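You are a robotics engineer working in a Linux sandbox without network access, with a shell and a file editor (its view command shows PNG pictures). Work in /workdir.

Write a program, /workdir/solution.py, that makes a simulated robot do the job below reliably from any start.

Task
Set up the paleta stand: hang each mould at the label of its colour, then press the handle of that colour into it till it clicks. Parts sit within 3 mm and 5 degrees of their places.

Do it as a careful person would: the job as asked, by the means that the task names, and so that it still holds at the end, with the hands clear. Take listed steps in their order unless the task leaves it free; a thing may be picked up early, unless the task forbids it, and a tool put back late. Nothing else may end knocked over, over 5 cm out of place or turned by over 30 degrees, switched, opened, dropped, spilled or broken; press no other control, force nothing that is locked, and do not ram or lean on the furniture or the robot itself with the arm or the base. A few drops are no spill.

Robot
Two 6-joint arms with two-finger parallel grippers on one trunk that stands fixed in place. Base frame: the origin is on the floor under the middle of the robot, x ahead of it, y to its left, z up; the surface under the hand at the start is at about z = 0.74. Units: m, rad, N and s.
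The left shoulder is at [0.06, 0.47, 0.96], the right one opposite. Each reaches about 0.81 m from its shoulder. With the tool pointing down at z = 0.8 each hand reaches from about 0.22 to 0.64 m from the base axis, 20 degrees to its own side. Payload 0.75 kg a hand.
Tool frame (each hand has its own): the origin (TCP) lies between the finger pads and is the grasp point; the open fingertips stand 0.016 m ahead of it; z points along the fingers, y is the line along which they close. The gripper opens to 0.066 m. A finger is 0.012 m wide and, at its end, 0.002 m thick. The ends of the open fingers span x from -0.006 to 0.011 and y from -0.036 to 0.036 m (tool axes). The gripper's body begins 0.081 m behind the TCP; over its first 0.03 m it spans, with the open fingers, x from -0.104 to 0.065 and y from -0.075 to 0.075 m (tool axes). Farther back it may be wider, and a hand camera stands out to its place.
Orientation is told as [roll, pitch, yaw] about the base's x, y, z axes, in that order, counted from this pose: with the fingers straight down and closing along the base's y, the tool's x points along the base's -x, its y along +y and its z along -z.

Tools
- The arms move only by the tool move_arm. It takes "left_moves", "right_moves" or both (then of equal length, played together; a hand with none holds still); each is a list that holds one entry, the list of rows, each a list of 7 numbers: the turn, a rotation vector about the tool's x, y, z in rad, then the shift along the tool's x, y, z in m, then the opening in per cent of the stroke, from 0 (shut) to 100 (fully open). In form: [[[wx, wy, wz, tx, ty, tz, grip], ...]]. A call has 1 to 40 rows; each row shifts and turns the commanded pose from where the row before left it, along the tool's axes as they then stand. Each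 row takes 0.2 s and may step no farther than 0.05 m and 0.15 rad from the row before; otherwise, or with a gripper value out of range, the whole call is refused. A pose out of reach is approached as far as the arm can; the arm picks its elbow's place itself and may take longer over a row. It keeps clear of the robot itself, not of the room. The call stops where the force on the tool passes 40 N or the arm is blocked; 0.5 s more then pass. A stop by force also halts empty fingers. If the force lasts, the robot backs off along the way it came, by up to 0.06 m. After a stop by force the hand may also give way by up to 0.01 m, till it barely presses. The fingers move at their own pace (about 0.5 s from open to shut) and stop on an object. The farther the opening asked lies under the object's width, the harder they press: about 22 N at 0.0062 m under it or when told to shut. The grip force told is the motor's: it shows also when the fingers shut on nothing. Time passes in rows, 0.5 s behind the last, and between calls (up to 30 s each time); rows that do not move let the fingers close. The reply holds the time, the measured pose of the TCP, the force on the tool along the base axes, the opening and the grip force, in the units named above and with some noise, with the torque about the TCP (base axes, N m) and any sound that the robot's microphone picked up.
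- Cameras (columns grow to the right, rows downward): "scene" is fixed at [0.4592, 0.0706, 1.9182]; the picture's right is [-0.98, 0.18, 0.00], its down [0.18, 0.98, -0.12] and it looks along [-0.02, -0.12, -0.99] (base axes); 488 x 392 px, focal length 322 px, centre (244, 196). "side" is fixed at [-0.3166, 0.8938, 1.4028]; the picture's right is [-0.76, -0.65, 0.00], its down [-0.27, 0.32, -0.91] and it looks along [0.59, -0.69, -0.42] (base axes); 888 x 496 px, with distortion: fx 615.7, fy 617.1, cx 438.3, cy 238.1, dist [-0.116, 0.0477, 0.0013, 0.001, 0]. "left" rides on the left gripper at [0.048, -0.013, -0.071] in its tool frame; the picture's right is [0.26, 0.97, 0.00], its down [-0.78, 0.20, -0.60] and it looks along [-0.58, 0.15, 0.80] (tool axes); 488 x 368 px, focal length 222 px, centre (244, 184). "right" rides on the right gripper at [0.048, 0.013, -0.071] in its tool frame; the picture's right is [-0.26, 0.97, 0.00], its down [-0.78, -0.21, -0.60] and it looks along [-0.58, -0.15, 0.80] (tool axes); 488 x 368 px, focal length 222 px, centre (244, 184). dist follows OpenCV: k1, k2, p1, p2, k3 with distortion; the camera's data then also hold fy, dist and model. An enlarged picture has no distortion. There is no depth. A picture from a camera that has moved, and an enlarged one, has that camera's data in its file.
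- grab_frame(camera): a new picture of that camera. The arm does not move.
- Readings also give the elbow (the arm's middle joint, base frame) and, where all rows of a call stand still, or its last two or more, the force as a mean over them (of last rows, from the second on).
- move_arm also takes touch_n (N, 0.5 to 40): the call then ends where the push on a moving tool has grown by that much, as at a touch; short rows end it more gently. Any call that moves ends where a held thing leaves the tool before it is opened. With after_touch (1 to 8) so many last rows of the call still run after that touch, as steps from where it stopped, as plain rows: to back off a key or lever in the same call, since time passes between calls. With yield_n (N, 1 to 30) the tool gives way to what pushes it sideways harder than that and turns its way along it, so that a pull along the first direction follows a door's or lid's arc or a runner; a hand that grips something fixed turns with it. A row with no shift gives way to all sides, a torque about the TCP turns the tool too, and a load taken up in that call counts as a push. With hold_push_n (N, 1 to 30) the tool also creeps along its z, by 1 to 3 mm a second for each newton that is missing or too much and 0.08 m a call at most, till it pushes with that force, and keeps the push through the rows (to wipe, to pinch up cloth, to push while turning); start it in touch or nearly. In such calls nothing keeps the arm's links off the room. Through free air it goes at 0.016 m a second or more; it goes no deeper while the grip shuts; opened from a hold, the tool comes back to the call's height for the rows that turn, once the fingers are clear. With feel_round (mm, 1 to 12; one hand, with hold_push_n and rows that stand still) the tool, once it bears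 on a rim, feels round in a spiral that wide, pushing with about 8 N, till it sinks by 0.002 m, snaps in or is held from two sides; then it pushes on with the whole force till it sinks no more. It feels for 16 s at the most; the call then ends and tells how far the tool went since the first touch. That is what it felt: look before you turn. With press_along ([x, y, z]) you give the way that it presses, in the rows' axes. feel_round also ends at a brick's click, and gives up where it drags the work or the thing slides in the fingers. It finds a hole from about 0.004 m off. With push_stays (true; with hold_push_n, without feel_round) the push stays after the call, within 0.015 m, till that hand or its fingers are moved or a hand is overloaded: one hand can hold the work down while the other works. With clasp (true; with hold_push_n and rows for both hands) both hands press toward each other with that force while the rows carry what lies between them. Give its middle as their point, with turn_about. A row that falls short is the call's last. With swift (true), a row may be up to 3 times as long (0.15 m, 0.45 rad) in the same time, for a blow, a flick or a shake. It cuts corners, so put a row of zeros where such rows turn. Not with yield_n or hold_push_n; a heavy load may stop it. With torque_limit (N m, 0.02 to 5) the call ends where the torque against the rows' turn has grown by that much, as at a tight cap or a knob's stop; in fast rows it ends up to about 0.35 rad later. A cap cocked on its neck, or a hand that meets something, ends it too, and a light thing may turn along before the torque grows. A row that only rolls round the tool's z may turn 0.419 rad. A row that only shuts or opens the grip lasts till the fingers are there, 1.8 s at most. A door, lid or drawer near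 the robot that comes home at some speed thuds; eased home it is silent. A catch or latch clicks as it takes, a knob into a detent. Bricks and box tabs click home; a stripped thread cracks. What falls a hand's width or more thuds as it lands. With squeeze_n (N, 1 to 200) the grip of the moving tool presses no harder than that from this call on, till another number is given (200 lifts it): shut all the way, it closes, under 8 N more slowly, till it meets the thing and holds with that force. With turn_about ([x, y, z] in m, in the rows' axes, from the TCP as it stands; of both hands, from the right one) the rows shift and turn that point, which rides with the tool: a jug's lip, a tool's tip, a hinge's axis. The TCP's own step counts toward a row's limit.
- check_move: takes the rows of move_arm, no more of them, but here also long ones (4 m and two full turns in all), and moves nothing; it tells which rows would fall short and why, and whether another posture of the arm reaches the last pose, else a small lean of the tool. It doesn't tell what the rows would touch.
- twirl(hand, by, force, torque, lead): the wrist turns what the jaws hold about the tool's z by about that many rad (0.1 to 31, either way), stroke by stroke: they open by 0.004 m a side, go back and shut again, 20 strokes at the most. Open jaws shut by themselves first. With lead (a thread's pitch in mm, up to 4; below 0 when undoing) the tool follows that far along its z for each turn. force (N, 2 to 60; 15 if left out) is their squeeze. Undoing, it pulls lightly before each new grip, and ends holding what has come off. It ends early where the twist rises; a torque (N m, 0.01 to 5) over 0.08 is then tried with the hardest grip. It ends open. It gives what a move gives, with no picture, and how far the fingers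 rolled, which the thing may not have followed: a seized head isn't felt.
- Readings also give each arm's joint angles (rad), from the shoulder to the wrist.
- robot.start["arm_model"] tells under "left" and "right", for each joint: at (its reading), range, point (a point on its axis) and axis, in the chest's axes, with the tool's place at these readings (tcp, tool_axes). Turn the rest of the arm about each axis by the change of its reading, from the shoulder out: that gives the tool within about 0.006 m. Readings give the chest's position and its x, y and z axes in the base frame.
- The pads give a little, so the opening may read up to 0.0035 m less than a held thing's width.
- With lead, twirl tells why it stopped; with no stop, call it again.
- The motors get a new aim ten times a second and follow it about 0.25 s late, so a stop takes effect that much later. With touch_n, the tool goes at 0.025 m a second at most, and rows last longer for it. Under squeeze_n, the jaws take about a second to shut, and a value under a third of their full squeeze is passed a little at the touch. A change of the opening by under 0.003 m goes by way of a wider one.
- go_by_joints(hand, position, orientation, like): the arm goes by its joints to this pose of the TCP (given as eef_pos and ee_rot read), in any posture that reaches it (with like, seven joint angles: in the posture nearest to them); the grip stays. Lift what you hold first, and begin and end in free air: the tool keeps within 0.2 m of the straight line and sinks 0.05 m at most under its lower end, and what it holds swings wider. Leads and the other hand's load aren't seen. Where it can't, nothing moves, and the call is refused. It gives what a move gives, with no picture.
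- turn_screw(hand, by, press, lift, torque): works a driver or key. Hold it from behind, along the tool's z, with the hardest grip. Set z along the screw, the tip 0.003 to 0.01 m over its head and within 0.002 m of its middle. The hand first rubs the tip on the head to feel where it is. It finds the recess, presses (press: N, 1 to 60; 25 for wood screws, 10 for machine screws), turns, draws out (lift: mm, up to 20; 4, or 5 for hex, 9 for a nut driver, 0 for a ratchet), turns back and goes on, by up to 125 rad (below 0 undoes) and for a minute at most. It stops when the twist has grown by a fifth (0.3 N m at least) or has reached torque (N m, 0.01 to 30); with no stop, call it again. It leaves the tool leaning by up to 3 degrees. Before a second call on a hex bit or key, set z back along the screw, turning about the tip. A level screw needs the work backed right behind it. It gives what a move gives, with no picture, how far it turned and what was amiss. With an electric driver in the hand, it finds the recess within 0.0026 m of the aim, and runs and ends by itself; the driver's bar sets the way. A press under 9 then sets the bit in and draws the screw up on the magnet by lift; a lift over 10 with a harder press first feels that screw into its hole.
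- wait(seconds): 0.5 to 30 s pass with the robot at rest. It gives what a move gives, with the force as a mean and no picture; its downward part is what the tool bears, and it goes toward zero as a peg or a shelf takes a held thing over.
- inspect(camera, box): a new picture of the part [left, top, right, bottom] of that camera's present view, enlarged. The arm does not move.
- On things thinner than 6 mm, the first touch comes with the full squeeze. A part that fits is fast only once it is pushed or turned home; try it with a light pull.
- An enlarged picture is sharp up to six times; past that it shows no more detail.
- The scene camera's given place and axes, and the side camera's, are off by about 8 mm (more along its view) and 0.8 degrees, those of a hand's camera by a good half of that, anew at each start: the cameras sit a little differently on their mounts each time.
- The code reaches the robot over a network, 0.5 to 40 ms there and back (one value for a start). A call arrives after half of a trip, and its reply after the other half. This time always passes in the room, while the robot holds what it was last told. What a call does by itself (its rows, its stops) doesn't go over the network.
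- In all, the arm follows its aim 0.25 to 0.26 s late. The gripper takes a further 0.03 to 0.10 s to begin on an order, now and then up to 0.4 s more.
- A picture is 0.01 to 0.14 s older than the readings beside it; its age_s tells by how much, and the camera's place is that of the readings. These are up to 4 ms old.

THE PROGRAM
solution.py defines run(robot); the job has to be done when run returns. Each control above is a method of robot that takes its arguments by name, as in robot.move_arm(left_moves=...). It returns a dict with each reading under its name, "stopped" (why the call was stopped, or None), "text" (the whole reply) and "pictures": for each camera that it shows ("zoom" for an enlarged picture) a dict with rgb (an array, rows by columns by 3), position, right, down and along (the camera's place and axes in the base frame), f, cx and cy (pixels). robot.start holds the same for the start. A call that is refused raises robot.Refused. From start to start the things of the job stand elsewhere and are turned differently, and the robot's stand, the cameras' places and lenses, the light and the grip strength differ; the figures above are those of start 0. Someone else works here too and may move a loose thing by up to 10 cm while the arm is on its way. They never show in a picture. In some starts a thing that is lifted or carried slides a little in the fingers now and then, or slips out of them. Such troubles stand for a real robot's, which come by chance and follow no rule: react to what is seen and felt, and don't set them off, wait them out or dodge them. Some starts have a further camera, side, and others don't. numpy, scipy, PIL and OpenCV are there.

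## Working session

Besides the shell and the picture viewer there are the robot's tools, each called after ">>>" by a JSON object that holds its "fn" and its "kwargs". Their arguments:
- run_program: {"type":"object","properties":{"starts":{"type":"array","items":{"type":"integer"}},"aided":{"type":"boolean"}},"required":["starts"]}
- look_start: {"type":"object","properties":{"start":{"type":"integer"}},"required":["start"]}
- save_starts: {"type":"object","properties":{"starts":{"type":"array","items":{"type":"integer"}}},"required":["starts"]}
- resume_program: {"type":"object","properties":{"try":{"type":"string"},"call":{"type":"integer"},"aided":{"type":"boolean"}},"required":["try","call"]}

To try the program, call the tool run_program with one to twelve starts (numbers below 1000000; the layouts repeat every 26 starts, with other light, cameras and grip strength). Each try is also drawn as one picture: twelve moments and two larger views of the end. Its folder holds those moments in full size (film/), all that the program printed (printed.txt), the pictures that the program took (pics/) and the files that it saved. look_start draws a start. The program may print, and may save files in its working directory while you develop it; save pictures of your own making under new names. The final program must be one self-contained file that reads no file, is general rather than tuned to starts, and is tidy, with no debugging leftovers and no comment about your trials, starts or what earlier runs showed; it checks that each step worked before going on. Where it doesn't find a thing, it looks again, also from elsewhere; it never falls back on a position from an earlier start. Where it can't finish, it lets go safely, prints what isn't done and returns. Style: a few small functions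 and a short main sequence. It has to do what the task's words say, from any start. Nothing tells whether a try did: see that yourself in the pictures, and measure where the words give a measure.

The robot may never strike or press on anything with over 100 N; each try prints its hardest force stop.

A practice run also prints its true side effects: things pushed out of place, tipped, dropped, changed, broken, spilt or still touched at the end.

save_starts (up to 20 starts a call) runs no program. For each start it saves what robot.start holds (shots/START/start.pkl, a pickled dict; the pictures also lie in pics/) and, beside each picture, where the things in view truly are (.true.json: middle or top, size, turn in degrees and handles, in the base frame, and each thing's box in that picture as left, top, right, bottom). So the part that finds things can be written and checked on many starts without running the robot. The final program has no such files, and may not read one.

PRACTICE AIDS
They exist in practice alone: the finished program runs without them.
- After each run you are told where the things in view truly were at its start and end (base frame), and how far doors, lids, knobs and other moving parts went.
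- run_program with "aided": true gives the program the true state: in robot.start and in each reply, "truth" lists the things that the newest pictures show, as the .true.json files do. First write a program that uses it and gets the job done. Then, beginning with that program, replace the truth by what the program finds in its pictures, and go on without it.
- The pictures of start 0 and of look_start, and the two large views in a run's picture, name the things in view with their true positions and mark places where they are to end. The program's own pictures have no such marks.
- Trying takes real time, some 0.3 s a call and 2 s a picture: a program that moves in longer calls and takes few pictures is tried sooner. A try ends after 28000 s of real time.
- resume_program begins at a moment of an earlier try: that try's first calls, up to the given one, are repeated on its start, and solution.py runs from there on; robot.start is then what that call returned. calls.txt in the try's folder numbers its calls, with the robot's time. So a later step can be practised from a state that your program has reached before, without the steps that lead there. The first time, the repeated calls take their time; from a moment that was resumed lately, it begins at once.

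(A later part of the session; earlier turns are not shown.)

```bash
cd /workdir/dev && cat mk.sh && ls && wc -l *.py
```

```text
#!/bin/bash
# mk.sh [z_log]
cd /workdir/dev; for f in a_geom b_shapes c_fit d_kin e_plan f_world g_survey g_find h_act i_main "$@"; do cat $f.py; done > /workdir/solution.py
python3 -m pyflakes /workdir/solution.py 2>/dev/null | grep -v redefin; cd /workdir; python3 -c "import solution" && wc -l solution.py; rm -rf __pycache__
a_geom.py
b_shapes.py
c_fit.py
cal1.py
cal2.py
cal3.py
cal4.py
cal5.py
cal6.py
calib.py
col.py
crop.py
d_kin.py
dbg.py
ds.py
e1.py
e2.py
e3.py
e4.py
e4b.py
e4c.py
e4d.py
e5.py
e6.py
e7.py
e8.py
e_plan.py
ed.py
f_world.py
g_find.py
g_survey.py
h_act.py
i_main.py
k0.py
lg.sh
lib.py
mk.sh
mont.py
par.sh
pl1.py
pl2.py
rect.py
replay.py
rw.py
show.py
t1.py
t2.py
t3.py
t4.py
t_col.py
t_d2.py
t_det.py
t_ev.py
t_m2.py
t_m3.py
t_m4.py
t_mount.py
t_msk.py
t_mv.py
t_tab.py
truth.py
z_log.py
   161 a_geom.py
    34 b_shapes.py
   176 c_fit.py
    25 cal1.py
    43 cal2.py
    21 cal3.py
    10 cal4.py
    26 cal5.py
    24 cal6.py
    46 calib.py
    23 col.py
    13 crop.py
   224 d_kin.py
    18 dbg.py
    15 ds.py
    26 e1.py
    50 e2.py
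    38 e3.py
    35 e4.py
     7 e4b.py
    36 e4c.py
    20 e4d.py
    17 e5.py
    11 e6.py
    35 e7.py
    19 e8.py
   212 e_plan.py
     4 ed.py
   142 f_world.py
   166 g_find.py
    31 g_survey.py
   297 h_act.py
   145 i_main.py
    70 k0.py
     4 lib.py
    10 mont.py
    24 pl1.py
    24 pl2.py
    32 rect.py
    20 replay.py
    20 rw.py
    22 show.py
   101 t1.py
    14 t2.py
    35 t3.py
    24 t4.py
    16 t_col.py
    15 t_d2.py
    24 t_det.py
    12 t_ev.py
    13 t_m2.py
    57 t_m3.py
     9 t_m4.py
    17 t_mount.py
    10 t_msk.py
     9 t_mv.py
    18 t_tab.py
    16 truth.py
    85 z_log.py
  2851 total
```

```bash
cd /workdir/dev && cat a_geom.py b_shapes.py c_fit.py
```

```text
import collections
import contextlib
import functools
import itertools

import cv2
import numpy as np
from scipy.linalg import block_diag
from scipy.spatial import ConvexHull
from scipy.spatial.transform import Rotation

inv, norm, rad = np.linalg.inv, np.linalg.norm, np.radians
MM = 0.001
X, Y, Z = np.eye(3)
TABLE, TABLE_LENGTH = 0.74, 1.2
COLOURS = ("green", "pink", "yellow", "white")


# ---------------------------------------------------------------- poses

def shift(*p):
    pose = np.eye(4)
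    pose[:3, 3] = p
    return pose


def turn(vector):
    pose = np.eye(4)
    pose[:3, :3] = cv2.Rodrigues(np.asarray(vector, float))[0]
    return pose


def frame(x, y, z, origin):
    pose = np.eye(4)
    pose[:3] = np.column_stack([x, y, z, origin])
    return pose


def apply(pose, points):
    return points @ np.swapaxes(pose[..., :3, :3], -1, -2) + pose[..., None, :3, 3].reshape(
        pose.shape[:-2] + (1,) * (np.ndim(points) > 1) + (3,))


def unit(v):
    return v / np.maximum(norm(v, axis=-1, keepdims=True), 1e-12)


def gap(a, b):
    """Turn and shift, along the base axes, that lead from pose a to pose b."""
    return np.r_[Rotation.from_matrix(b[:3, :3] @ a[:3, :3].T).as_rotvec(), b[:3, 3] - a[:3, 3]]


def nudged(pose, step):
    """The pose turned about its own origin and shifted, along the base axes."""
    out = turn(step[:3]) @ pose
    out[:3, 3] = pose[:3, 3] + step[3:]
    return out


def lever(pivot, point):
    """The matrix that turns a turn and shift at pivot into the same motion at point."""
    return np.block([[np.eye(3), np.zeros((3, 3))], [np.cross(np.eye(3), point - pivot).T, np.eye(3)]])


def spread(degrees, millimetres, axes=np.eye(4), point=None):
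    """The covariance of turns and shifts of these sizes about and along the axes of a pose, felt at a point."""
    root = np.kron(np.eye(2), axes[:3, :3]) * np.r_[np.ones(3) * rad(degrees), np.ones(3) * MM * millimetres]
    root = root if point is None else lever(axes[:3, 3], point) @ root
    return root @ root.T


# ---------------------------------------------------------------- shapes

def ring(z, half_x, half_y, radius=0.0, x=0.0, y=0.0):
    """Outline of a level rectangle with round corners; sizes in mm, points in m."""
    points = []
    for k, (sx, sy) in enumerate(((1, 1), (-1, 1), (-1, -1), (1, -1))):
        for a in rad(90 * k + np.arange(0, 91, 30)) if radius else [0]:
            points.append([x + sx * (half_x - radius) + radius * np.cos(a),
                           y + sy * (half_y - radius) + radius * np.sin(a), z])
    return np.array(points) * MM


def loft(*rings):
    return np.vstack([ring(*r) for r in rings])


def block(x0, x1, y0, y1, z0, z1):
    return np.array([[x, y, z] for x in (x0, x1) for y in (y0, y1) for z in (z0, z1)]) * MM


class Shape:
    """Convex solids and level outlines (points, colour), with points spread along all their edges.

    Outlines inside a solid show through its throats, which are level rings.
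    """

    def __init__(self, solids, outlines=(), spacing=3 * MM, throats=()):
        self.planes, self.throats, edges = [], throats, []
        for points in solids:
            hull = ConvexHull(points)
            self.planes.append(np.unique(hull.equations.round(6), axis=0))
            for face, others in enumerate(hull.neighbors):
                for k, other in enumerate(others):
                    n1, n2 = hull.equations[[face, other], :3]
                    if face < other and n1 @ n2 < 0.99999:
                        edges.append((*points[np.delete(hull.simplices[face], k)], n1, n2, unit(n1 + n2), -1))
        for tag, (points, _) in enumerate(outlines):
            for a, b in zip(points, np.roll(points, -1, axis=0)):
                edges.append((a, b, Z, Z, unit(np.cross(b - a, Z)), tag))
        rows = []
        for a, b, n1, n2, outward, tag in edges:
            count = int(np.ceil(norm(b - a) / spacing))
            rows += [[*(a + (b - a) * (i + 0.5) / count), *unit(b - a), *n1, *n2, *outward,
                      norm(b - a) / count / spacing, tag] for i in range(count)]
        rows = np.array(rows)
        touched = sum((rows[:, :3] @ p[:, :3].T + p[:, 3]).max(1) < 0.1 * MM for p in self.planes)
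        rows = rows[touched < 2]
        self.points, self.tangent, self.n1, self.n2, self.outward = np.split(rows[:, :15], 5, axis=1)
        self.weight, self.tag = rows[:, 15], rows[:, 16].astype(int)
        self.solids, self.outlines, self.corners = solids, outlines, np.vstack(solids)
        self.centre = (self.corners.min(0) + self.corners.max(0)) / 2
        self.radius = norm(self.corners - self.centre, axis=1).max()
        self.boxes = [((p.max(0) + p.min(0)) / 2, (p.max(0) - p.min(0)) / 2) for p in solids]

    def first_hit(self, eye, points, grow=0.0):
        """Where the rays from eye first meet the shape: 1 is at the points, inf is never."""
        first = np.full(len(points), np.inf)
        for planes in self.planes:
            slope = (points - eye) @ planes[:, :3].T
            t = -(planes[:, :3] @ eye + planes[:, 3] - grow) / np.where(slope == 0, 1e-12, slope)
            enter, leave = np.where(slope < 0, t, 0).max(1), np.where(slope >= 0, t, np.inf).min(1)
            first = np.where(enter < leave, np.minimum(first, enter), first)
        return first

    def shows_inside(self, eye, points):
        seen = np.full(len(points), bool(self.throats))
        for corner in (throat.max(0) for throat in self.throats):
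            there = points + (eye - points) * (corner[2] - points[:, 2:]) / (eye[2] - points[:, 2:])
            seen &= (abs(there) < corner - 0.5 * MM)[:, :2].all(1) | (points[:, 2] >= corner[2])
        return seen

    def distance(self, points):
        """Each point's distance from the boxes round the solids, below 0 inside."""
        least = np.inf
        for middle, half in self.boxes:
            beyond = abs(points - middle).T - half[:, None]
            least = np.minimum(least, np.sqrt(np.square(beyond.clip(0)).sum(0)) + beyond.max(0).clip(None, 0))
        return least


def skin(solid, spacing):
    """Points spread over the faces of a convex solid, about that far apart."""
    shares = np.array([[i, j, 24 - i - j] for i in range(25) for j in range(25 - i)]) / 24
    points = np.vstack([solid, *(shares @ solid[ConvexHull(solid).simplices])])
    kept, away = [], np.full(len(points), np.inf)
    while away.max() > spacing * 0.7:
        corner = away[:len(solid)].max() > spacing * 0.35
        kept.append(points[(away[:len(solid)] if corner else away).argmax()])
        away = np.minimum(away, norm(points - kept[-1], axis=1))
    return np.array(kept)


# ---------------------------------------------------------------- the things of the job, in mm

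SLOTS = dict(zip(COLOURS, (-105, -35, 35, 105)))
STAND_TOP, COLLAR = 78, 22
SEATS = {colour: shift(x * MM, 0, (STAND_TOP + COLLAR) * MM) for colour, x in SLOTS.items()}

MOULD = Shape([loft((0, 28, 15.5, 4.5), (-COLLAR, 28, 15.5, 4.5)), loft((-21, 24.05, 11.55, 4.5), (-88, 21, 8.3, 4.9))],
              [(ring(*size), None) for size in ((-1.5, 24.8, 12.3, 4.8), (-19.3, 24.7, 12.3, 4.3), (-81.7, 18.5, 5.6, 4.8))],
              throats=[ring(0, 27, 14.5), ring(-1.6, 24.8, 12.3), ring(-20, 21.8, 9.6)])
HANDLE = Shape([loft((3, 28, 15.5, 4.8), (0, 28, 15.5, 4.8)),
                loft((1, 24.6, 12.55, 6), (-4.3, 24.6, 12.55, 6), (-5.9, 23.4, 11.1, 5)),
                loft((-5, 7, 2.15, 1.7), (-60, 7, 2.15, 1.7), (-66, 4, 1.4, 1.2)),
                loft((2, 8.55, 4.2, 3), (20.05, 8.55, 4.2, 3)),
                loft((20, 8.55, 4.2, 3), (30, 12, 4.7, 4), (43, 12, 4.7, 4), (47, 9, 3.7, 3))], spacing=2.5 * MM)
STAND = Shape([block(-150, 150, -45, 30, STAND_TOP - 2.5, STAND_TOP), block(-150, 150, -45, 45, 0, 2.5),
               block(-150, -148, -44, 29, 3, STAND_TOP - 3), block(148, 150, -44, 29, 3, STAND_TOP - 3)],
              [(ring(STAND_TOP, 25, 12.2, 4, x), None) for x in SLOTS.values()]
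              + [(ring(STAND_TOP, 28, 10, 0, x, -30.3), colour) for colour, x in SLOTS.items()], 4 * MM)
HOLDER = Shape([block(-100, 100, -75, 75, 0, 10), block(-85, 85, 22, 62, 10.2, 80), block(-85, 85, -62, -22, 10.2, 80)],
               [(ring(10, 99.8, 74.8), "teal")], 5 * MM)
BOARD = Shape([block(-145, 145, -70, 70, 0, 10)], [(ring(10, 144.8, 69.8), "teal")], 5 * MM)
LEAFLET = Shape([block(-210, 210, 0, 297, -3, 0)], spacing=10 * MM)
LEAFLET_LEAN = rad(63)

FINGERTIP = np.array([3.3, 0, 16]) * MM
FINGER = [loft((15.9, 4.9, 0.77, 0, 3.35, 0.89), (-30, 17.7, 8.7, 0, -0.3, 13.3)),
          loft((-29, 17.5, 8.5, 0, 0, 13), (-48, 27, 11, 0, 0, 16.5), (-71, 22, 11, 0, 0, 17))]
GRIPPER_BODY = [block(-22, 22, -75, 75, -99, -71), block(-32, 32, -50, 50, -99, -81), block(30, 65, -27, 27, -90, -66),
                block(-122, -40, -26, 26, -138, -90), block(-43, 25, -25, 25, -135, -83)]
FINGERS = [Shape([solid * [1, side, 1] for solid in FINGER]) for side in (1, -1)]
GRIPPER = Shape(GRIPPER_BODY, spacing=1)
UPPER_ARM, LOWER_ARM = (Shape([block(-45, ahead, -50, 50, -40, far)], spacing=1) for ahead, far in ((100, 340), (45, 380)))


# ---------------------------------------------------------------- seeing

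def ramp(value, low, high):
    return np.clip((value - low) / (high - low), 0, 1)


class View:
    """A picture, its camera's pose, and the things (shape, pose) that may hide others in it."""

    def __init__(self, picture, pose=None, hiders=()):
        self.pose = camera_pose(picture) if pose is None else pose
        self.f, self.centre = picture["f"], np.array([picture["cx"], picture["cy"]]) - 0.5
        self.rgb = cv2.GaussianBlur(picture["rgb"].astype(np.float32) / 255, (0, 0), 0.7)
        self.size = np.array(self.rgb.shape[1::-1])
        self.hiders, self.masks = list(hiders), {}

    def mask(self, colour):
        """How much each pixel looks like that colour, from 0 to 1."""
        if colour not in self.masks:
            h, s, v = cv2.split(cv2.cvtColor(self.rgb, cv2.COLOR_RGB2HSV))

            def hue(middle, half, soft):
                return ramp(abs((h - middle + 180) % 360 - 180), half + soft, half)

            self.masks[colour] = {
                "green": lambda: hue(108, 22, 14) * ramp(s, 0.2, 0.35) * ramp(v, 0.06, 0.12),
                "pink": lambda: hue(336, 22, 14) * ramp(s, 0.12, 0.22) * ramp(v, 0.1, 0.18),
                "yellow": lambda: hue(51, 9, 5) * ramp(s + (h - 45) * 0.025 + 0.25 * ramp(v, 0.85, 0.97), 0.5, 0.62)
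                * ramp(s, 0.2, 0.3) * ramp(v, 0.12, 0.2),
                "white": lambda: ramp(s, 0.3, 0.17) * ramp(v, 0.22, 0.34) * (1 - self.mask("teal")),
                "teal": lambda: hue(165, 30, 18) * ramp(s, 0.09, 0.16) * ramp(v, 0.1, 0.18),
                "black": lambda: ramp(v, 0.36, 0.24),
            }[colour]().astype(np.float32)
        return self.masks[colour]

    def project(self, points):
        local = apply(inv(self.pose), points)
        return local[..., :2] / np.maximum(local[..., 2:], 1e-4) * self.f + self.centre

    def inside(self, pixels, margin=2):
        return ((pixels > margin) & (pixels < self.size - 1 - margin)).all(-1)

    def on_level(self, pixels, z):
        """Where the rays through these pixels meet the level plane at height z."""
        local = (np.asarray(pixels, float) - self.centre) / self.f
        ray = local @ self.pose[:3, :2].T + self.pose[:3, 2]
        return self.pose[:3, 3] + ray * (z - self.pose[2, 3]) / ray[..., 2:]

    def hidden(self, points, grow=1 * MM):
        hidden, eye = np.zeros(len(points), bool), self.pose[:3, 3]
        rays = unit(points - eye)
        for shape, pose in self.hiders:
            near = norm(np.cross(rays, apply(pose, shape.centre) - eye), axis=1) < shape.radius + grow
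            if near.any():
                back = inv(pose)
                hidden[near] |= shape.first_hit(apply(back, eye), apply(back, points[near]), grow) < 0.995
        return hidden


def camera_pose(picture):
    return frame(*(picture[k] for k in ("right", "down", "along", "position")))


def sample(image, pixels):
    pixels = pixels.astype(np.float32)
    return cv2.remap(image, pixels[..., 0], pixels[..., 1], cv2.INTER_LINEAR, borderMode=cv2.BORDER_REPLICATE)


def visible_edges(view, shape, pose):
    """Which edge points show in the view, a sideways step from each, and which of them are silhouette."""
    eye = apply(inv(pose), view.pose[:3, 3])
    ray = unit(shape.points - eye)
    f1, f2 = (shape.n1 * ray).sum(1), (shape.n2 * ray).sum(1)
    rim = f1 * f2 < 0
    crease = (np.maximum(f1, f2) < -0.15) & (((shape.n1 * shape.n2).sum(1) < 0.3) | (shape.tag >= 0))
    index = np.flatnonzero(rim | crease)
    side = np.cross(ray[index], shape.tangent[index])
    slant = norm(side, axis=1)
    side = unit(side) * np.sign((side * shape.outward[index]).sum(1))[:, None]
    points = shape.points[index]
    world = apply(pose, points)
    keep = (shape.first_hit(eye, points, -0.3 * MM) > 1) | ((shape.tag[index] >= 0) & shape.shows_inside(eye, points))
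    keep &= view.inside(view.project(world)) & (slant > 0.25)
    keep[keep] = ~view.hidden(world[keep])
    index, side = index[keep], side[keep]
    outer = rim[index] & np.isinf(shape.first_hit(eye, points[keep] + side * 1.2 * MM))
    return index, side, outer, shape.weight[index] * slant[keep]


def edge_marks(view, pixels, normal, tints, reach):
    """The four plainest edges across each of these outline pixels: how far off, how trusted, and what they count.

    An edge at which the pixel's own colour ends is trusted most; one without that colour counts less.
    """
    steps = np.arange(-reach - 3, reach + 4)
    line = pixels[:, None] + normal[:, None] * steps[:, None]
    rgb = np.sqrt(sample(view.rgb, line) + 0.02)
    slope = norm(rgb[:, 2:] - rgb[:, :-2], axis=2)
    trust = np.full((len(pixels), len(steps) - 6), 0.5)
    for tint in set(tints) - {None}:
        own = sample(view.mask(tint), line[tints == tint])
        inner, outer = (own[:, :-6] + own[:, 1:-5]) / 2, (own[:, 5:-1] + own[:, 6:]) / 2
        ends = (inner - outer).clip(0)
        trust[tints == tint] = 0.3 + 0.3 * ends + 0.1 * inner if tint == "white" else np.maximum(ends, 0.08 + 0.12 * inner)
    before, here, after = slope[:, 1:-3], slope[:, 2:-2], slope[:, 3:-1]
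    sure = np.where(trust > 0.11, 1, 0.6)
    trust *= (here >= before) * (here > after) * ramp(here, 0.015, 0.08) * view.inside(line[:, 3:-3], 1)
    offsets = steps[3:-3] + 0.5 * (after - before) / np.maximum(2 * here - before - after, 1e-6)
    best = np.argsort(-trust * (0.3 + here) * np.exp(-(steps[3:-3] / reach) ** 2), axis=1)[:, :4]
    return (np.take_along_axis(marks, best, 1) for marks in (offsets.clip(-reach, reach), trust, sure * (trust > 0.04)))


def outline(view, shape, pose, colour, reach):
    """For each visible edge point: how a turn and shift of the shape move it sideways in the picture,
    the edges that lie near it there, its weight, and whether an edge has to show there."""
    index, side, outer, weight = visible_edges(view, shape, pose)
    if not len(index):
        return np.zeros((0, 6)), *np.zeros((3, 0, 4)), weight, outer
    points = apply(pose, shape.points[index])
    pixels, ahead, beside = (view.project(points + step @ pose[:3, :3].T * MM) for step in (0 * side, shape.tangent[index], side))
    normal = unit(ahead - pixels)[:, ::-1] * [1, -1]
    normal *= np.sign(((beside - pixels) * normal).sum(1))[:, None]
    due = outer | (shape.tag[index] >= 0)
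    tints = np.where(due, np.array([tint for _, tint in shape.outlines] + [colour], object)[shape.tag[index]], None)
    local = apply(inv(view.pose), points)
    pull = np.c_[normal, -(normal * local[:, :2]).sum(1) / local[:, 2]] * view.f / local[:, 2:] @ view.pose[:3, :3].T
    slope = np.c_[np.cross(points - apply(pose, shape.centre), pull), pull]
    return slope, *edge_marks(view, pixels, normal, tints, reach), weight, due


class Fit(collections.namedtuple("Fit", "pose doubt found due")):
    """A pose, the doubt that is left about it, how much of its outline was found, and how much should be visible."""

    def share(self):
        return self.found / (self.due + 1)

    def score(self):
        return self.found - 0.8 * (self.due - self.found)


def tempered(found, centre, guess, doubt):
    """A fit counts for less against its guess the less of its outline was found."""
    learnt = inv(found.doubt) - inv(doubt)
    damping = inv(np.eye(6) + learnt @ spread(1.2, 1) * (0.2 + 5 * ramp(found.share(), 0.85, 0.5)) ** 2)
    left = inv(inv(doubt) + damping @ learnt)
    step = left @ damping @ inv(found.doubt) @ gap(guess @ centre, found.pose @ centre)
    return found._replace(pose=nudged(guess @ centre, step) @ inv(centre), doubt=(left + left.T) / 2)


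def fit(view, shape, colour, guess, doubt, starts=60):
    """Moves the shape onto its edges in the view, from many starts within the covariance doubt round the guess.

    A seventh unknown is how far blur has swollen the outline.
    """
    centre, stiff = shift(*shape.centre), block_diag(inv(doubt), 0.35 ** -2)
    scatter = np.random.default_rng(0).standard_normal((starts, 7)) @ np.linalg.cholesky(inv(stiff)).T
    middle = guess @ centre
    unsure = norm(np.std(scatter[:, :6], axis=0) * np.repeat([shape.radius / 2, 1], 3))
    reach = int(np.clip(2 * unsure * view.f / norm(middle[:3, 3] - view.pose[:3, 3]), 16, 45))
    for reach, count, blurs in ((reach, starts, (5, 3.5, 2.5, 1.7, 1.2)), (8, starts // 4, (3, 2, 1.4, 1)), (4, 1, (1.3, 1, 0.8))):
        slope, offsets, trust, counts, weight, due = outline(view, shape, middle @ inv(centre), colour, reach)
        slope, back, steps = np.c_[slope, due], np.r_[gap(middle, guess @ centre), 0], scatter[:max(count, 1)]
        size = np.sqrt(np.square(steps @ slope.T).sum(1) / (len(slope) + 1) + 1e-9)
        steps = steps * (np.linspace(0, 0.55 * reach, len(steps)) / size).clip(0, 4)[:, None]
        for blur in blurs:
            near = trust * np.exp(-0.5 * ((offsets - (steps @ slope.T)[..., None]) / blur) ** 2)
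            target, best = (near ** 2 * offsets).sum(2) / ((near ** 2).sum(2) + 1e-12), near.max(2)
            weighed = slope.T * (best * weight)[:, None] / (1 + blur ** 2)
            left = inv(weighed @ slope + stiff)
            steps = (left @ (weighed @ target[..., None] + (stiff @ back)[:, None]))[..., 0]
        k = (best @ weight - 0.12 * (((steps - back) @ stiff) * (steps - back)).sum(1)).argmax()
        middle = nudged(middle, steps[k, :6])
    found = (counts * (abs(offsets - (slope @ steps[k])[:, None]) < 1.5)).max(1, initial=0)
    return tempered(Fit(middle @ inv(centre), left[k, :6, :6], weight @ (found * due), weight @ due), centre, guess, doubt)
```

```bash
cd /workdir/dev && cat d_kin.py e_plan.py
```

```text
# ---------------------------------------------------------------- kinematics

SHOULDER = {"left": np.array([0.06, 0.47, 0.96]), "right": np.array([0.06, -0.47, 0.96])}
KINK, UPPER, FOREARM, HAND = 0.05955, 0.3, 0.3, 0.1997
AXES = (2, 1, 1, 2, 1, 2)
LINKS = ((0, 0, 0), (0, 0, 0), (KINK, 0, UPPER), (0, 0, FOREARM), (0, 0, 0), (0, 0, 0))
LIMITS = np.array([[-2.95, -1.7, 0.36, -2.95, -1.73, -2.95], [2.95, 1.13, 3.0, 2.95, 2.1, 2.95]])
SENSE = {"left": np.array([-1, 1, 1, -1, 1, -1]), "right": np.ones(6)}
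FINGERS_DOWN = np.diag([-1.0, 1.0, -1.0])
OPEN, LEAST_OUTREACH = 0.066, 0.125
SAG = np.array([0, 56, 15, 100, 50, 0])
FRICTION, LOADED_FRICTION = np.array([2.7, 12, 7, 2, 4, 2]), np.array([0, 20, 0, 60, 0, 0])


def spin(axis, angle):
    """Poses that turn about the x, y or z axis (0, 1, 2) by these angles."""
    i, j = (axis + 1) % 3, (axis + 2) % 3
    poses = np.tile(np.eye(4), np.shape(angle) + (1, 1))
    poses[..., i, i] = poses[..., j, j] = np.cos(angle)
    poses[..., j, i], poses[..., i, j] = np.sin(angle), -np.sin(angle)
    return poses


def chain(side, joints):
    """The frame of each joint, then that of the tool."""
    frames = [shift(*SHOULDER[side])]
    for k, (axis, link) in enumerate(zip(AXES, LINKS)):
        frames.append(frames[-1] @ shift(*link) @ spin(axis, joints[..., k]))
    return frames[1:] + [frames[-1] @ shift(0, 0, HAND)]


def jacobian(side, joints, point):
    """Turn and shift of a point that rides on the tool, for a turn of each joint."""
    frames = chain(side, joints)
    return np.array([np.r_[f[:3, a], np.cross(f[:3, a], point - f[:3, 3])] for f, a in zip(frames, AXES)]).T


def postures(side, poses):
    """The joint angles for these tool poses, with the wrist bent one way and the other; nan if out of reach."""
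    wrist = poses[..., :3, 3] - HAND * poses[..., :3, 2] - SHOULDER[side]
    upper, kink = np.hypot(KINK, UPPER), np.arctan2(KINK, UPPER)
    cosine = ((wrist ** 2).sum(-1) - upper ** 2 - FOREARM ** 2) / (2 * upper * FOREARM)
    bend = np.arccos(np.where(abs(cosine) <= 1, cosine, np.nan))
    lean = np.arctan2(norm(wrist[..., :2], axis=-1), wrist[..., 2])
    q1, q3 = np.arctan2(wrist[..., 1], wrist[..., 0]), bend + kink
    q2 = lean - np.arctan2(FOREARM * np.sin(bend), upper + FOREARM * cosine) - kink
    w = spin(1, -q2 - q3) @ spin(2, -q1) @ poses
    return np.stack([np.stack([q1, q2, q3, np.arctan2(s * w[..., 1, 2], s * w[..., 0, 2]),
                               s * np.arccos(np.clip(w[..., 2, 2], -1, 1)),
                               np.arctan2(s * w[..., 2, 1], -s * w[..., 2, 0])], -1) for s in (1, -1)])


def outreach(joints):
    """How far the wrist is from the upright axis of the shoulder. Near that axis the force reading runs wild."""
    lean, bend = joints[..., 1], joints[..., 2]
    return KINK * np.cos(lean) + UPPER * np.sin(lean) + FOREARM * np.sin(lean + bend)


def slack(side, joints, way):
    """How far from their aims weight and friction leave the joints, when they have turned this way (1 or -1)."""
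    frames = chain(side, joints)
    weight = frames[-1][:3, 3] - 0.11 * frames[-1][:3, 2]
    lever = -jacobian(side, joints, weight)[5]
    return (lever * SAG - way * (FRICTION + abs(lever) * LOADED_FRICTION)) * 0.001


def miss(a, b, upward=0.7):
    """One number for how far apart two poses are, in metres; their height counts by the share upward."""
    return norm(gap(a, b) * [0.05, 0.05, 0.05, 1, 1, upward])


class Trouble(Exception):
    """A step did not go as it should."""


class Arm:
    """One arm. Its offsets (of the six joints, then of its base) turn what it reads into where it truly is."""

    def __init__(self, robot, side):
        self.robot, self.side, self.opening = robot, side, OPEN
        self.offsets, self.way, self.bias = np.zeros(9), np.ones(6), np.zeros((2, 6))
        self.load = self.grip = self.width = self.aim = None
        self.deliveries, self.in_step, self.clicked = 0, False, False
        self.read(robot.start)
        self.looked_from = self.joints
        self.told_mount = self.mount = inv(self.tool()) @ camera_pose(robot.start["pictures"][side])

    def told(self, name):
        return np.array(self.reply[f"{self.side}_{name}"])

    def read(self, reply):
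        self.reply = reply
        self.clicked |= "snap" in reply.get("text", "")
        coarse = self.told("joint angles")[[0, 1, 3, 4, 5, 6]] * SENSE[self.side]
        axes = Rotation.from_euler("xyz", self.told("ee_rot")).as_matrix() @ FINGERS_DOWN
        fine = min(postures(self.side, frame(*axes.T, self.told("eef_pos"))), key=lambda joints: norm(joints - coarse))
        self.joints = fine if abs(fine - coarse).max() < 0.05 else coarse

    def picture(self):
        return self.robot.grab_frame(camera=self.side)["pictures"][self.side]

    def frames(self, joints):
        return [shift(*self.offsets[6:]) @ f for f in chain(self.side, joints + self.offsets[:6])]

    def tool(self):
        return self.frames(self.joints)[-1]

    def camera(self):
        return self.tool() @ self.mount

    def fingers(self, tool):
        return [(shape, tool @ shift(*Y * side * self.told("opening") / 2)) for shape, side in zip(FINGERS, (1, -1))]

    def body(self):
        frames = self.frames(self.joints)
        return [(UPPER_ARM, frames[1]), (LOWER_ARM, frames[2]), (GRIPPER, frames[-1])]

    def motion(self, point):
        """How a change of the offsets moves a point that rides on the tool."""
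        return np.c_[jacobian(self.side, self.joints + self.offsets[:6], point - self.offsets[6:]), np.eye(6)[:, 3:]]

    def correct(self, step):
        self.offsets += step

    def solve(self, poses):
        """Joint readings for these tool poses, with the wrist bent one way and the other; nan if there are none."""
        joints = postures(self.side, shift(*-self.offsets[6:]) @ poses) - self.offsets[:6]
        joints[~((joints > LIMITS[0]) & (joints < LIMITS[1])).all(-1)] = np.nan
        return joints

    def at_ease(self):
        """The aims that hold the arm where it is without pressing on anything."""
        return self.joints - slack(self.side, self.joints, 0)

    def sync(self, joints):
        """Goes to joints close by, which makes the commanded pose known."""
        pose = chain(self.side, joints)[-1]
        self.read(self.robot.go_by_joints(
            hand=self.side, position=pose[:3, 3].tolist(), like=np.insert(joints * SENSE[self.side], 2, 0).tolist(),
            orientation=Rotation.from_matrix(pose[:3, :3] @ FINGERS_DOWN).as_euler("xyz").tolist()))
        self.aim, self.in_step = joints, True
        self.check_stop()

    def check_stop(self):
        if self.reply["stopped"]:
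            self.aim, self.in_step = self.joints, False
            raise Trouble(f"the {self.side} arm was stopped: {self.reply['stopped']}")

    def rows(self, aim):
        """The rows that take the joints' aims straight to these."""
        for count in itertools.count(1 + int(abs(aim - self.aim).max() / 0.2)):
            poses = chain(self.side, np.linspace(self.aim, aim, count + 1))[-1]
            steps = np.array([gap(np.eye(4), step) for step in inv(poses[:-1]) @ poses[1:]])
            if norm(steps[:, :3], axis=1).max() < 0.149 and norm(steps[:, 3:], axis=1).max() < 0.049:
                self.aim = aim
                return [[*step, 100 * self.opening / OPEN] for step in steps.tolist()]

    def send(self, aims):
        """Moves the joints' aims through these."""
        rows = [row for aim in aims for row in self.rows(aim)]
        for first in range(0, len(rows), 40):
            self.read(self.robot.move_arm(**{f"{self.side}_moves": [rows[first:first + 40]]}))
            self.check_stop()
            astray = first + 40 >= len(rows) and abs(self.joints - self.aim).max() > 0.5
            if astray or "as far as the arm can" in self.reply["text"]:
                self.sync(self.at_ease())
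                raise Trouble(f"the {self.side} arm fell short")

    def set_opening(self, opening):
        self.opening = min(opening, OPEN)
        self.send([self.aim])

    def follow(self, path):
        """Moves the joints through a path, aiming past it by what weight and friction will take."""
        aims, last = [], self.joints
        for joints in path:
            self.way = np.where(abs(joints - last) > 0.0015, np.sign(joints - last), self.way)
            aims.append(joints - slack(self.side, joints, self.way) - np.where(self.way > 0, *self.bias))
            last = joints
        self.send(aims)

    def swing(self, path):
        """Follows a long path, at whose end the friction is no longer what it was."""
        if not self.in_step:
            self.sync(self.at_ease())
        self.bias *= 0
        self.follow(path)

    def line(self, goal, step=0.015):
        """Joint readings along the straight way to this tool pose."""
        start = self.tool()
        whole = gap(start, goal)
        count = 1 + int(max(norm(whole[:3]) / 0.1, norm(whole[3:]) / step))
        poses = np.array([nudged(start, whole * (k + 1) / count) for k in range(count)])
        path = self.solve(poses)[int(self.joints[4] + self.offsets[4] < 0)]
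        if not abs(np.diff([self.joints, *path], axis=0)).max() < 0.8:
            raise Trouble(f"the {self.side} arm has no straight way")
        return path

    def creep(self, goal):
        """Goes straight to a tool pose, bit by bit so as to stop early where something is in the way."""
        for joints in self.line(goal, 0.013):
            aim, start = self.frames(joints)[-1], self.tool()
            self.follow([joints])
            if gap(self.tool(), aim)[3:] @ unit(gap(start, aim)[3:]) > 7 * MM:
                raise Trouble(f"something is in the {self.side} hand's way")
            error = np.clip(self.joints - joints, -0.012, 0.012)
            self.bias = np.clip(self.bias + 0.7 * error * [self.way > 0, self.way < 0], -0.015, 0.015)

    def glide(self, goal, within, upward):
        """Creeps to a tool pose, and corrects till it is within that distance of it."""
        stops = []
        for _ in range(3):
            self.creep(goal)
            stops.append(self.tool())
            if miss(stops[-1], goal, upward) < within:
                return
        if miss(stops[-1], goal, 1) > 3.5 * MM and max(miss(stops[0], stop, 1) for stop in stops) < 1.5 * MM:
            raise Trouble(f"something holds the {self.side} hand back")

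    def shift_by(self, vector, step=0.015):
        self.follow(self.line(shift(*vector) @ self.tool(), step))


# ---------------------------------------------------------------- planning

def hand_points():
    """Points on the shut gripper, the way each goes as it opens, and the room each needs."""
    finger = np.vstack([skin(FINGER[0], 7 * MM), skin(FINGER[1], 18 * MM)])
    body = np.vstack([skin(solid, 32 * MM) for solid in GRIPPER_BODY])
    points = np.vstack([finger, finger * [1, -1, 1], body])
    opens = np.outer(np.repeat([0.5, -0.5, 0], [len(finger), len(finger), len(body)]), Y)
    return points, opens, 0.05 * norm(points - FINGERTIP, axis=1)


HAND_POINTS, HAND_OPENS, HAND_ROOM = hand_points()
PART_POINTS = {shape: np.vstack([skin(solid, 12 * MM) for solid in shape.solids]) for shape in (MOULD, HANDLE)}
HALF_TURN = turn(Z * np.pi)
BACK, OVER_SEAT, OVER_REST, ARM_RADIUS = 0.04, 0.08, 0.035, 0.047


def distance(points, obstacles, far=0.06):
    """Each point's distance from the nearest obstacle (shape, pose), up to far."""
    flat = points.reshape(-1, 3)
    least, (x, y, z) = np.full(len(flat), far), flat.T.copy()
    for shape, pose in obstacles:
        corners = apply(pose, shape.corners)
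        low, high = corners.min(0) - far, corners.max(0) + far
        near = np.flatnonzero((z < high[2]) & (x > low[0]) & (x < high[0]) & (y > low[1]) & (y < high[1]))
        if len(near):
            least[near] = np.minimum(least[near], shape.distance(apply(inv(pose), flat[near])))
    return least.reshape(points.shape[:-1])


def room(arm, joints, opening, obstacles, far, load=np.zeros((0, 3))):
    """How far the hand, the forearm and a load (points in the tool's frame) stay clear, for each row of joints."""
    frames = arm.frames(joints)
    elbow, wrist, tool = frames[2][:, None, :3, 3], frames[3][:, None, :3, 3], frames[-1]
    spine = np.concatenate([wrist + (elbow - wrist) * np.arange(0, 1, 0.12)[:, None],
                            wrist + tool[:, None, :3, 2] * [[0.03], [0.06]]], axis=1)
    hand = apply(tool, HAND_POINTS + HAND_OPENS * np.reshape(opening, (-1, 1, 1)))
    return np.min([(distance(points, obstacles, far + np.max(size)) - size).min(1, initial=far)
                   for points, size in ((hand, HAND_ROOM), (spine, ARM_RADIUS), (apply(tool, load), 0))], 0)


Grasps = collections.namedtuple("Grasps", "poses widths marks")


def grasps(shape, pinches):
    """Tool poses in a part's frame that pinch it, with the width between the fingers and a mark for each."""
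    rows = []
    for point, across, width, mark, bites in pinches:
        ahead = Z if across is not Z else X
        for angle, flip, bite in itertools.product(rad(np.arange(-180, 180, 7.5)), (1, -1), bites):
            along = -ahead * np.cos(angle) + np.cross(across, ahead) * np.sin(angle)
            pose = frame(np.cross(flip * across, along), flip * across, along, np.array(point) * MM)
            rows.append((pose @ shift(*(Z * bite * MM - FINGERTIP)), width * MM, mark + 0.25 * min(bite, 9)))
    poses, widths, marks = map(np.array, zip(*rows))
    hand = HAND_POINTS + HAND_OPENS * np.minimum(widths + 10 * MM, OPEN)[:, None, None]
    backed = np.array([apply(poses @ shift(0, 0, -back), hand) for back in (0, 0.012, 0.025)])
    free = (distance(backed, [(shape, np.eye(4))], 0.01) - HAND_ROOM / 2).min((0, 2)) > 1.5 * MM
    return Grasps(poses[free], widths[free], marks[free])


GRASPS = {
    MOULD: grasps(MOULD, [((0, 0, -11), X, 56, 0, (0, 3, 6, 9)), ((0, 0, -11), Y, 31, 0, (6,)),
                          ((15, 0, -11), Y, 31, 0, (6,)), ((-15, 0, -11), Y, 31, 0, (6,)),
                          ((0, 0, -50), X, 46, -1, (3,)), ((0, 0, -50), Y, 21, -1, (3,))]),
    HANDLE: grasps(HANDLE, [((0, 0, 36), X, 24, 0, (3, 5, 7, 10)), ((0, 0, 35), Y, 9.4, 0, (5, 10)),
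                            ((0, 0, -26), X, 14, -1.5, (3, 6)), ((0, 0, -26), Y, 4.3, -2, (6,)),
                            ((0, 0, -48), X, 14, -3, (3,)), ((0, 0, -48), Y, 4.3, -3.5, (6,)),
                            ((0, 0, 0), X, 56, -2.5, (3,)), ((0, 0, 0), Y, 31, -3, (3,)),
                            ((19, 0, -1.5), Z, 9, -3, (4,)), ((-19, 0, -1.5), Z, 9, -3, (4,))]),
}


def lying(shape, axis, degrees):
    """The shape's pose when it lies on the table under the origin, tipped about its x or y axis."""
    pose = turn(axis * rad(degrees))
    return shift(*-apply(pose, shape.centre)[:2], TABLE - apply(pose, shape.corners)[:, 2].min()) @ pose


RESTS = {MOULD: [lying(MOULD, X, 83.8), lying(MOULD, Y, 84)],
         HANDLE: [lying(HANDLE, X, 78), lying(HANDLE, X, 105), lying(HANDLE, Y, 111), lying(HANDLE, Y, 68)]}


def way_out(part, obstacles):
    """The shift, as steep as may be, that takes a part clear of all else without rubbing on it."""
    points = apply(part.pose, PART_POINTS[part.shape])
    best, lengths = (-np.inf, Z * 0.1), np.arange(0, 0.121, 0.005)
    for rise, bearing in [(90, 0), *itertools.product((70, 45, 20), range(0, 360, 30))]:
        way = apply(turn(Z * rad(bearing)) @ turn(-Y * rad(rise)), X)
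        moved = points + way * lengths[:, None, None]
        clear = distance(moved, obstacles).min(1)
        free = distance(moved + Z * 0.06, obstacles).min(1) > 0.012
        for end in np.flatnonzero((clear > 0.012) & free & (lengths >= OVER_REST))[:1]:
            rubbing = np.minimum(clear[:end] - np.minimum(clear[0], 0) - 0.1 * lengths[:end], 0).min()
            best = max(best, (rubbing + rise * 0.05 * MM, way * lengths[end]), key=lambda item: item[0])
    return best[1]


def reach(arm, tools, lift):
    """A mark for how easily the arm comes along its fingers to each tool pose and shifts it by lift; and the joints."""
    joints = arm.solve(np.stack([tools @ shift(0, 0, -BACK), tools @ shift(0, 0, -BACK / 2), tools,
                                 shift(*lift / 2) @ tools, shift(*lift) @ tools], axis=1))
    with np.errstate(invalid="ignore"):
        wrist = abs(joints[..., 4]).min(2)
        spare = np.minimum(joints - LIMITS[0] - [0, 0, 0.2, 0, 0, 0], LIMITS[1] - joints).min((2, 3))
        marks = 8 * np.minimum(wrist - 0.5, 0) + 12 * np.minimum(spare - 0.25, 0) + 100 * np.minimum(spare - 0.045, 0)
        marks += 20 * np.minimum(outreach(joints).min(2) - 0.2, 0)
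        smooth = (wrist > 0.25) & (abs(np.diff(joints, axis=2)).max((2, 3)) < 0.7)
        marks[~(smooth & (spare > 0) & (outreach(joints).min(2) > LEAST_OUTREACH))] = -np.inf
    bend, each = marks.argmax(0), np.arange(len(tools))
    return marks[bend, each], joints[bend, each]


def rate(arm, tools, openings, lift, obstacles, marks=0):
    """Adds to the marks how safely the arm works at each of these tool poses (-inf: not at all)."""
    marks, clear = marks + np.zeros(len(tools)), np.full(len(tools), 5.0)
    able = np.flatnonzero(np.isfinite(marks))
    ease, joints = reach(arm, tools[able], lift)
    marks[able] += ease
    for stroke in (2, 0, 1, 3, 4):
        left = np.isfinite(ease) & (clear[able] > -1.5)
        if left.any():
            k = able[left]
            clear[k] = np.minimum(clear[k], room(arm, joints[left, stroke], openings[k].clip(0, OPEN), obstacles, 5 * MM) / MM)
    return np.where(clear > -1.5, marks + 0.7 * (clear - 5) + 4 * np.minimum(clear - 1.5, 0), -np.inf)


def sight_mark(arm, tools):
    """The camera sees best when it looks down."""
    return -3 * np.maximum(np.arccos(-(tools @ arm.mount)[:, 2, 2].clip(-1, 1)) - 0.9, 0)


def rate_pick(arm, part, held, obstacles):
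    tools = part.pose @ held.poses
    return rate(arm, tools, held.widths + 9 * MM, way_out(part, obstacles), obstacles, sight_mark(arm, tools) / 2)


def rate_seat(arm, world, part, held):
    """The marks of these grasps for putting the part on its seat, one way round and the other."""
    by_top = apply(held.poses, FINGERTIP)[:, 2] > (-0.025 if part.shape is MOULD else 0.015)
    marks = []
    for seat in (world.seat(part), world.seat(part) @ HALF_TURN):
        tools = seat @ held.poses
        own = np.where(by_top, held.marks - np.arccos(-tools[:, 2, 2].clip(-1, 1)) + sight_mark(arm, tools), -np.inf)
        marks.append(rate(arm, tools, held.widths + 6 * MM, Z * OVER_SEAT, world.obstacles(part), own))
    return np.array(marks)


def rest_places(world, part, stances, around, count=12000):
    """Free places to lay a part down, anywhere or near a given one, and the number of the stance in each."""
    spots = world.chance.uniform([world.front, -0.6, -np.pi], [0.7, 0.45, np.pi], (count, 3))
    if around is not None:
        spots[::3, :2] = world.chance.normal(around[:2, 3], 0.04, spots[::3, :2].shape)
    numbers = world.chance.integers(len(stances), size=count)
    places = spin(2, spots[:, 2]) @ stances[numbers]
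    places[:, :2, 3] += spots[:, :2]
    points = apply(places, PART_POINTS[part.shape][::4])
    points[..., 2] = TABLE + 0.015
    free = (distance(points, world.obstacles(part)[1:], 0.02).min(1) > 0.018) & world.on_table(points, 0.025).all(1)
    return places[free], numbers[free]


def draw_grasps(world, held, marks, stances, numbers):
    """For each of these stances (by number) a grasp that keeps the hand off the table, drawn by its mark."""
    hands = apply(stances[:, None] @ held.poses, HAND_POINTS + HAND_OPENS * held.widths[:, None, None])
    odds = np.exp(marks / 3) * ((hands[..., 2] - HAND_ROOM).min(2) > TABLE - 2 * MM) + 1e-30
    drawn = np.zeros(len(numbers), int)
    for number, row in enumerate(odds):
        drawn[numbers == number] = world.chance.choice(len(row), (numbers == number).sum(), p=row / row.sum())
    return drawn, np.where(odds[numbers, drawn] > 2e-30, marks[drawn], -np.inf)


def best_rest(arm, world, part, held, marks):
    """Where the arm best lays the part down, to be taken from there to its seat: mark, grasp's number, place."""
    stances = np.array([stance @ way for stance in RESTS[part.shape] for way in (np.eye(4), HALF_TURN)])
    usual, obstacles, best = GRASPS[part.shape], world.obstacles(part), (-np.inf, 0, None)
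    onward = {other: rate_seat(other, world, part, usual).max(0) for other in world.arms}
    for effort in range(12):
        places, numbers = rest_places(world, part, stances, best[2] if best[0] > -30 else None)
        k, total = draw_grasps(world, held, marks, stances, numbers)
        total = rate(arm, places @ held.poses[k], held.widths[k] + 6 * MM, Z * OVER_REST, obstacles, total)
        after = -40 - 20 * norm(places[:, :2, 3] - [0.4, 0], axis=1)
        for other, _ in itertools.product(world.arms, range(2)):
            j, then = draw_grasps(world, usual, onward[other], stances, numbers)
            then[total + then < best[0]] = -np.inf
            tools = places @ usual.poses[j]
            then = np.where(np.isfinite(total), then + sight_mark(other, tools) / 2, -np.inf)
            after = np.maximum(after, rate(other, tools, usual.widths[j] + 9 * MM, Z * OVER_REST, obstacles, then))
        n = (total + after).argmax()
        best = max(best, (total[n] + after[n], k[n], places[n]), key=lambda item: item[0])
        if best[0] > marks.max() - 2 * effort:
            break
    return best


Plan = collections.namedtuple("Plan", "mark arm grasp width rest pick_mark")


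def plan(world, part, direct=True):
    """The best way to take the part toward its seat: straight there, or by a place where it is laid down."""
    usual, plans = GRASPS[part.shape], []
    picks = {arm: rate_pick(arm, part, usual, world.obstacles(part)) for arm in world.arms}
    for arm, marks in picks.items():
        total = marks + rate_seat(arm, world, part, usual).max(0) - (0 if direct else np.inf)
        k = total.argmax()
        plans.append(Plan(total[k], arm, usual.poses[k], usual.widths[k], None, marks[k]))
    for arm, marks in sorted(picks.items(), key=lambda item: -item[1].max()):
        if marks.max() - 5 > max(way.mark for way in plans):
            mark, k, rest = best_rest(arm, world, part, usual, marks + usual.marks)
            plans.append(Plan(mark - 6, arm, usual.poses[k], usual.widths[k], rest, marks[k]))
    return max(plans, key=lambda way: way.mark)
```

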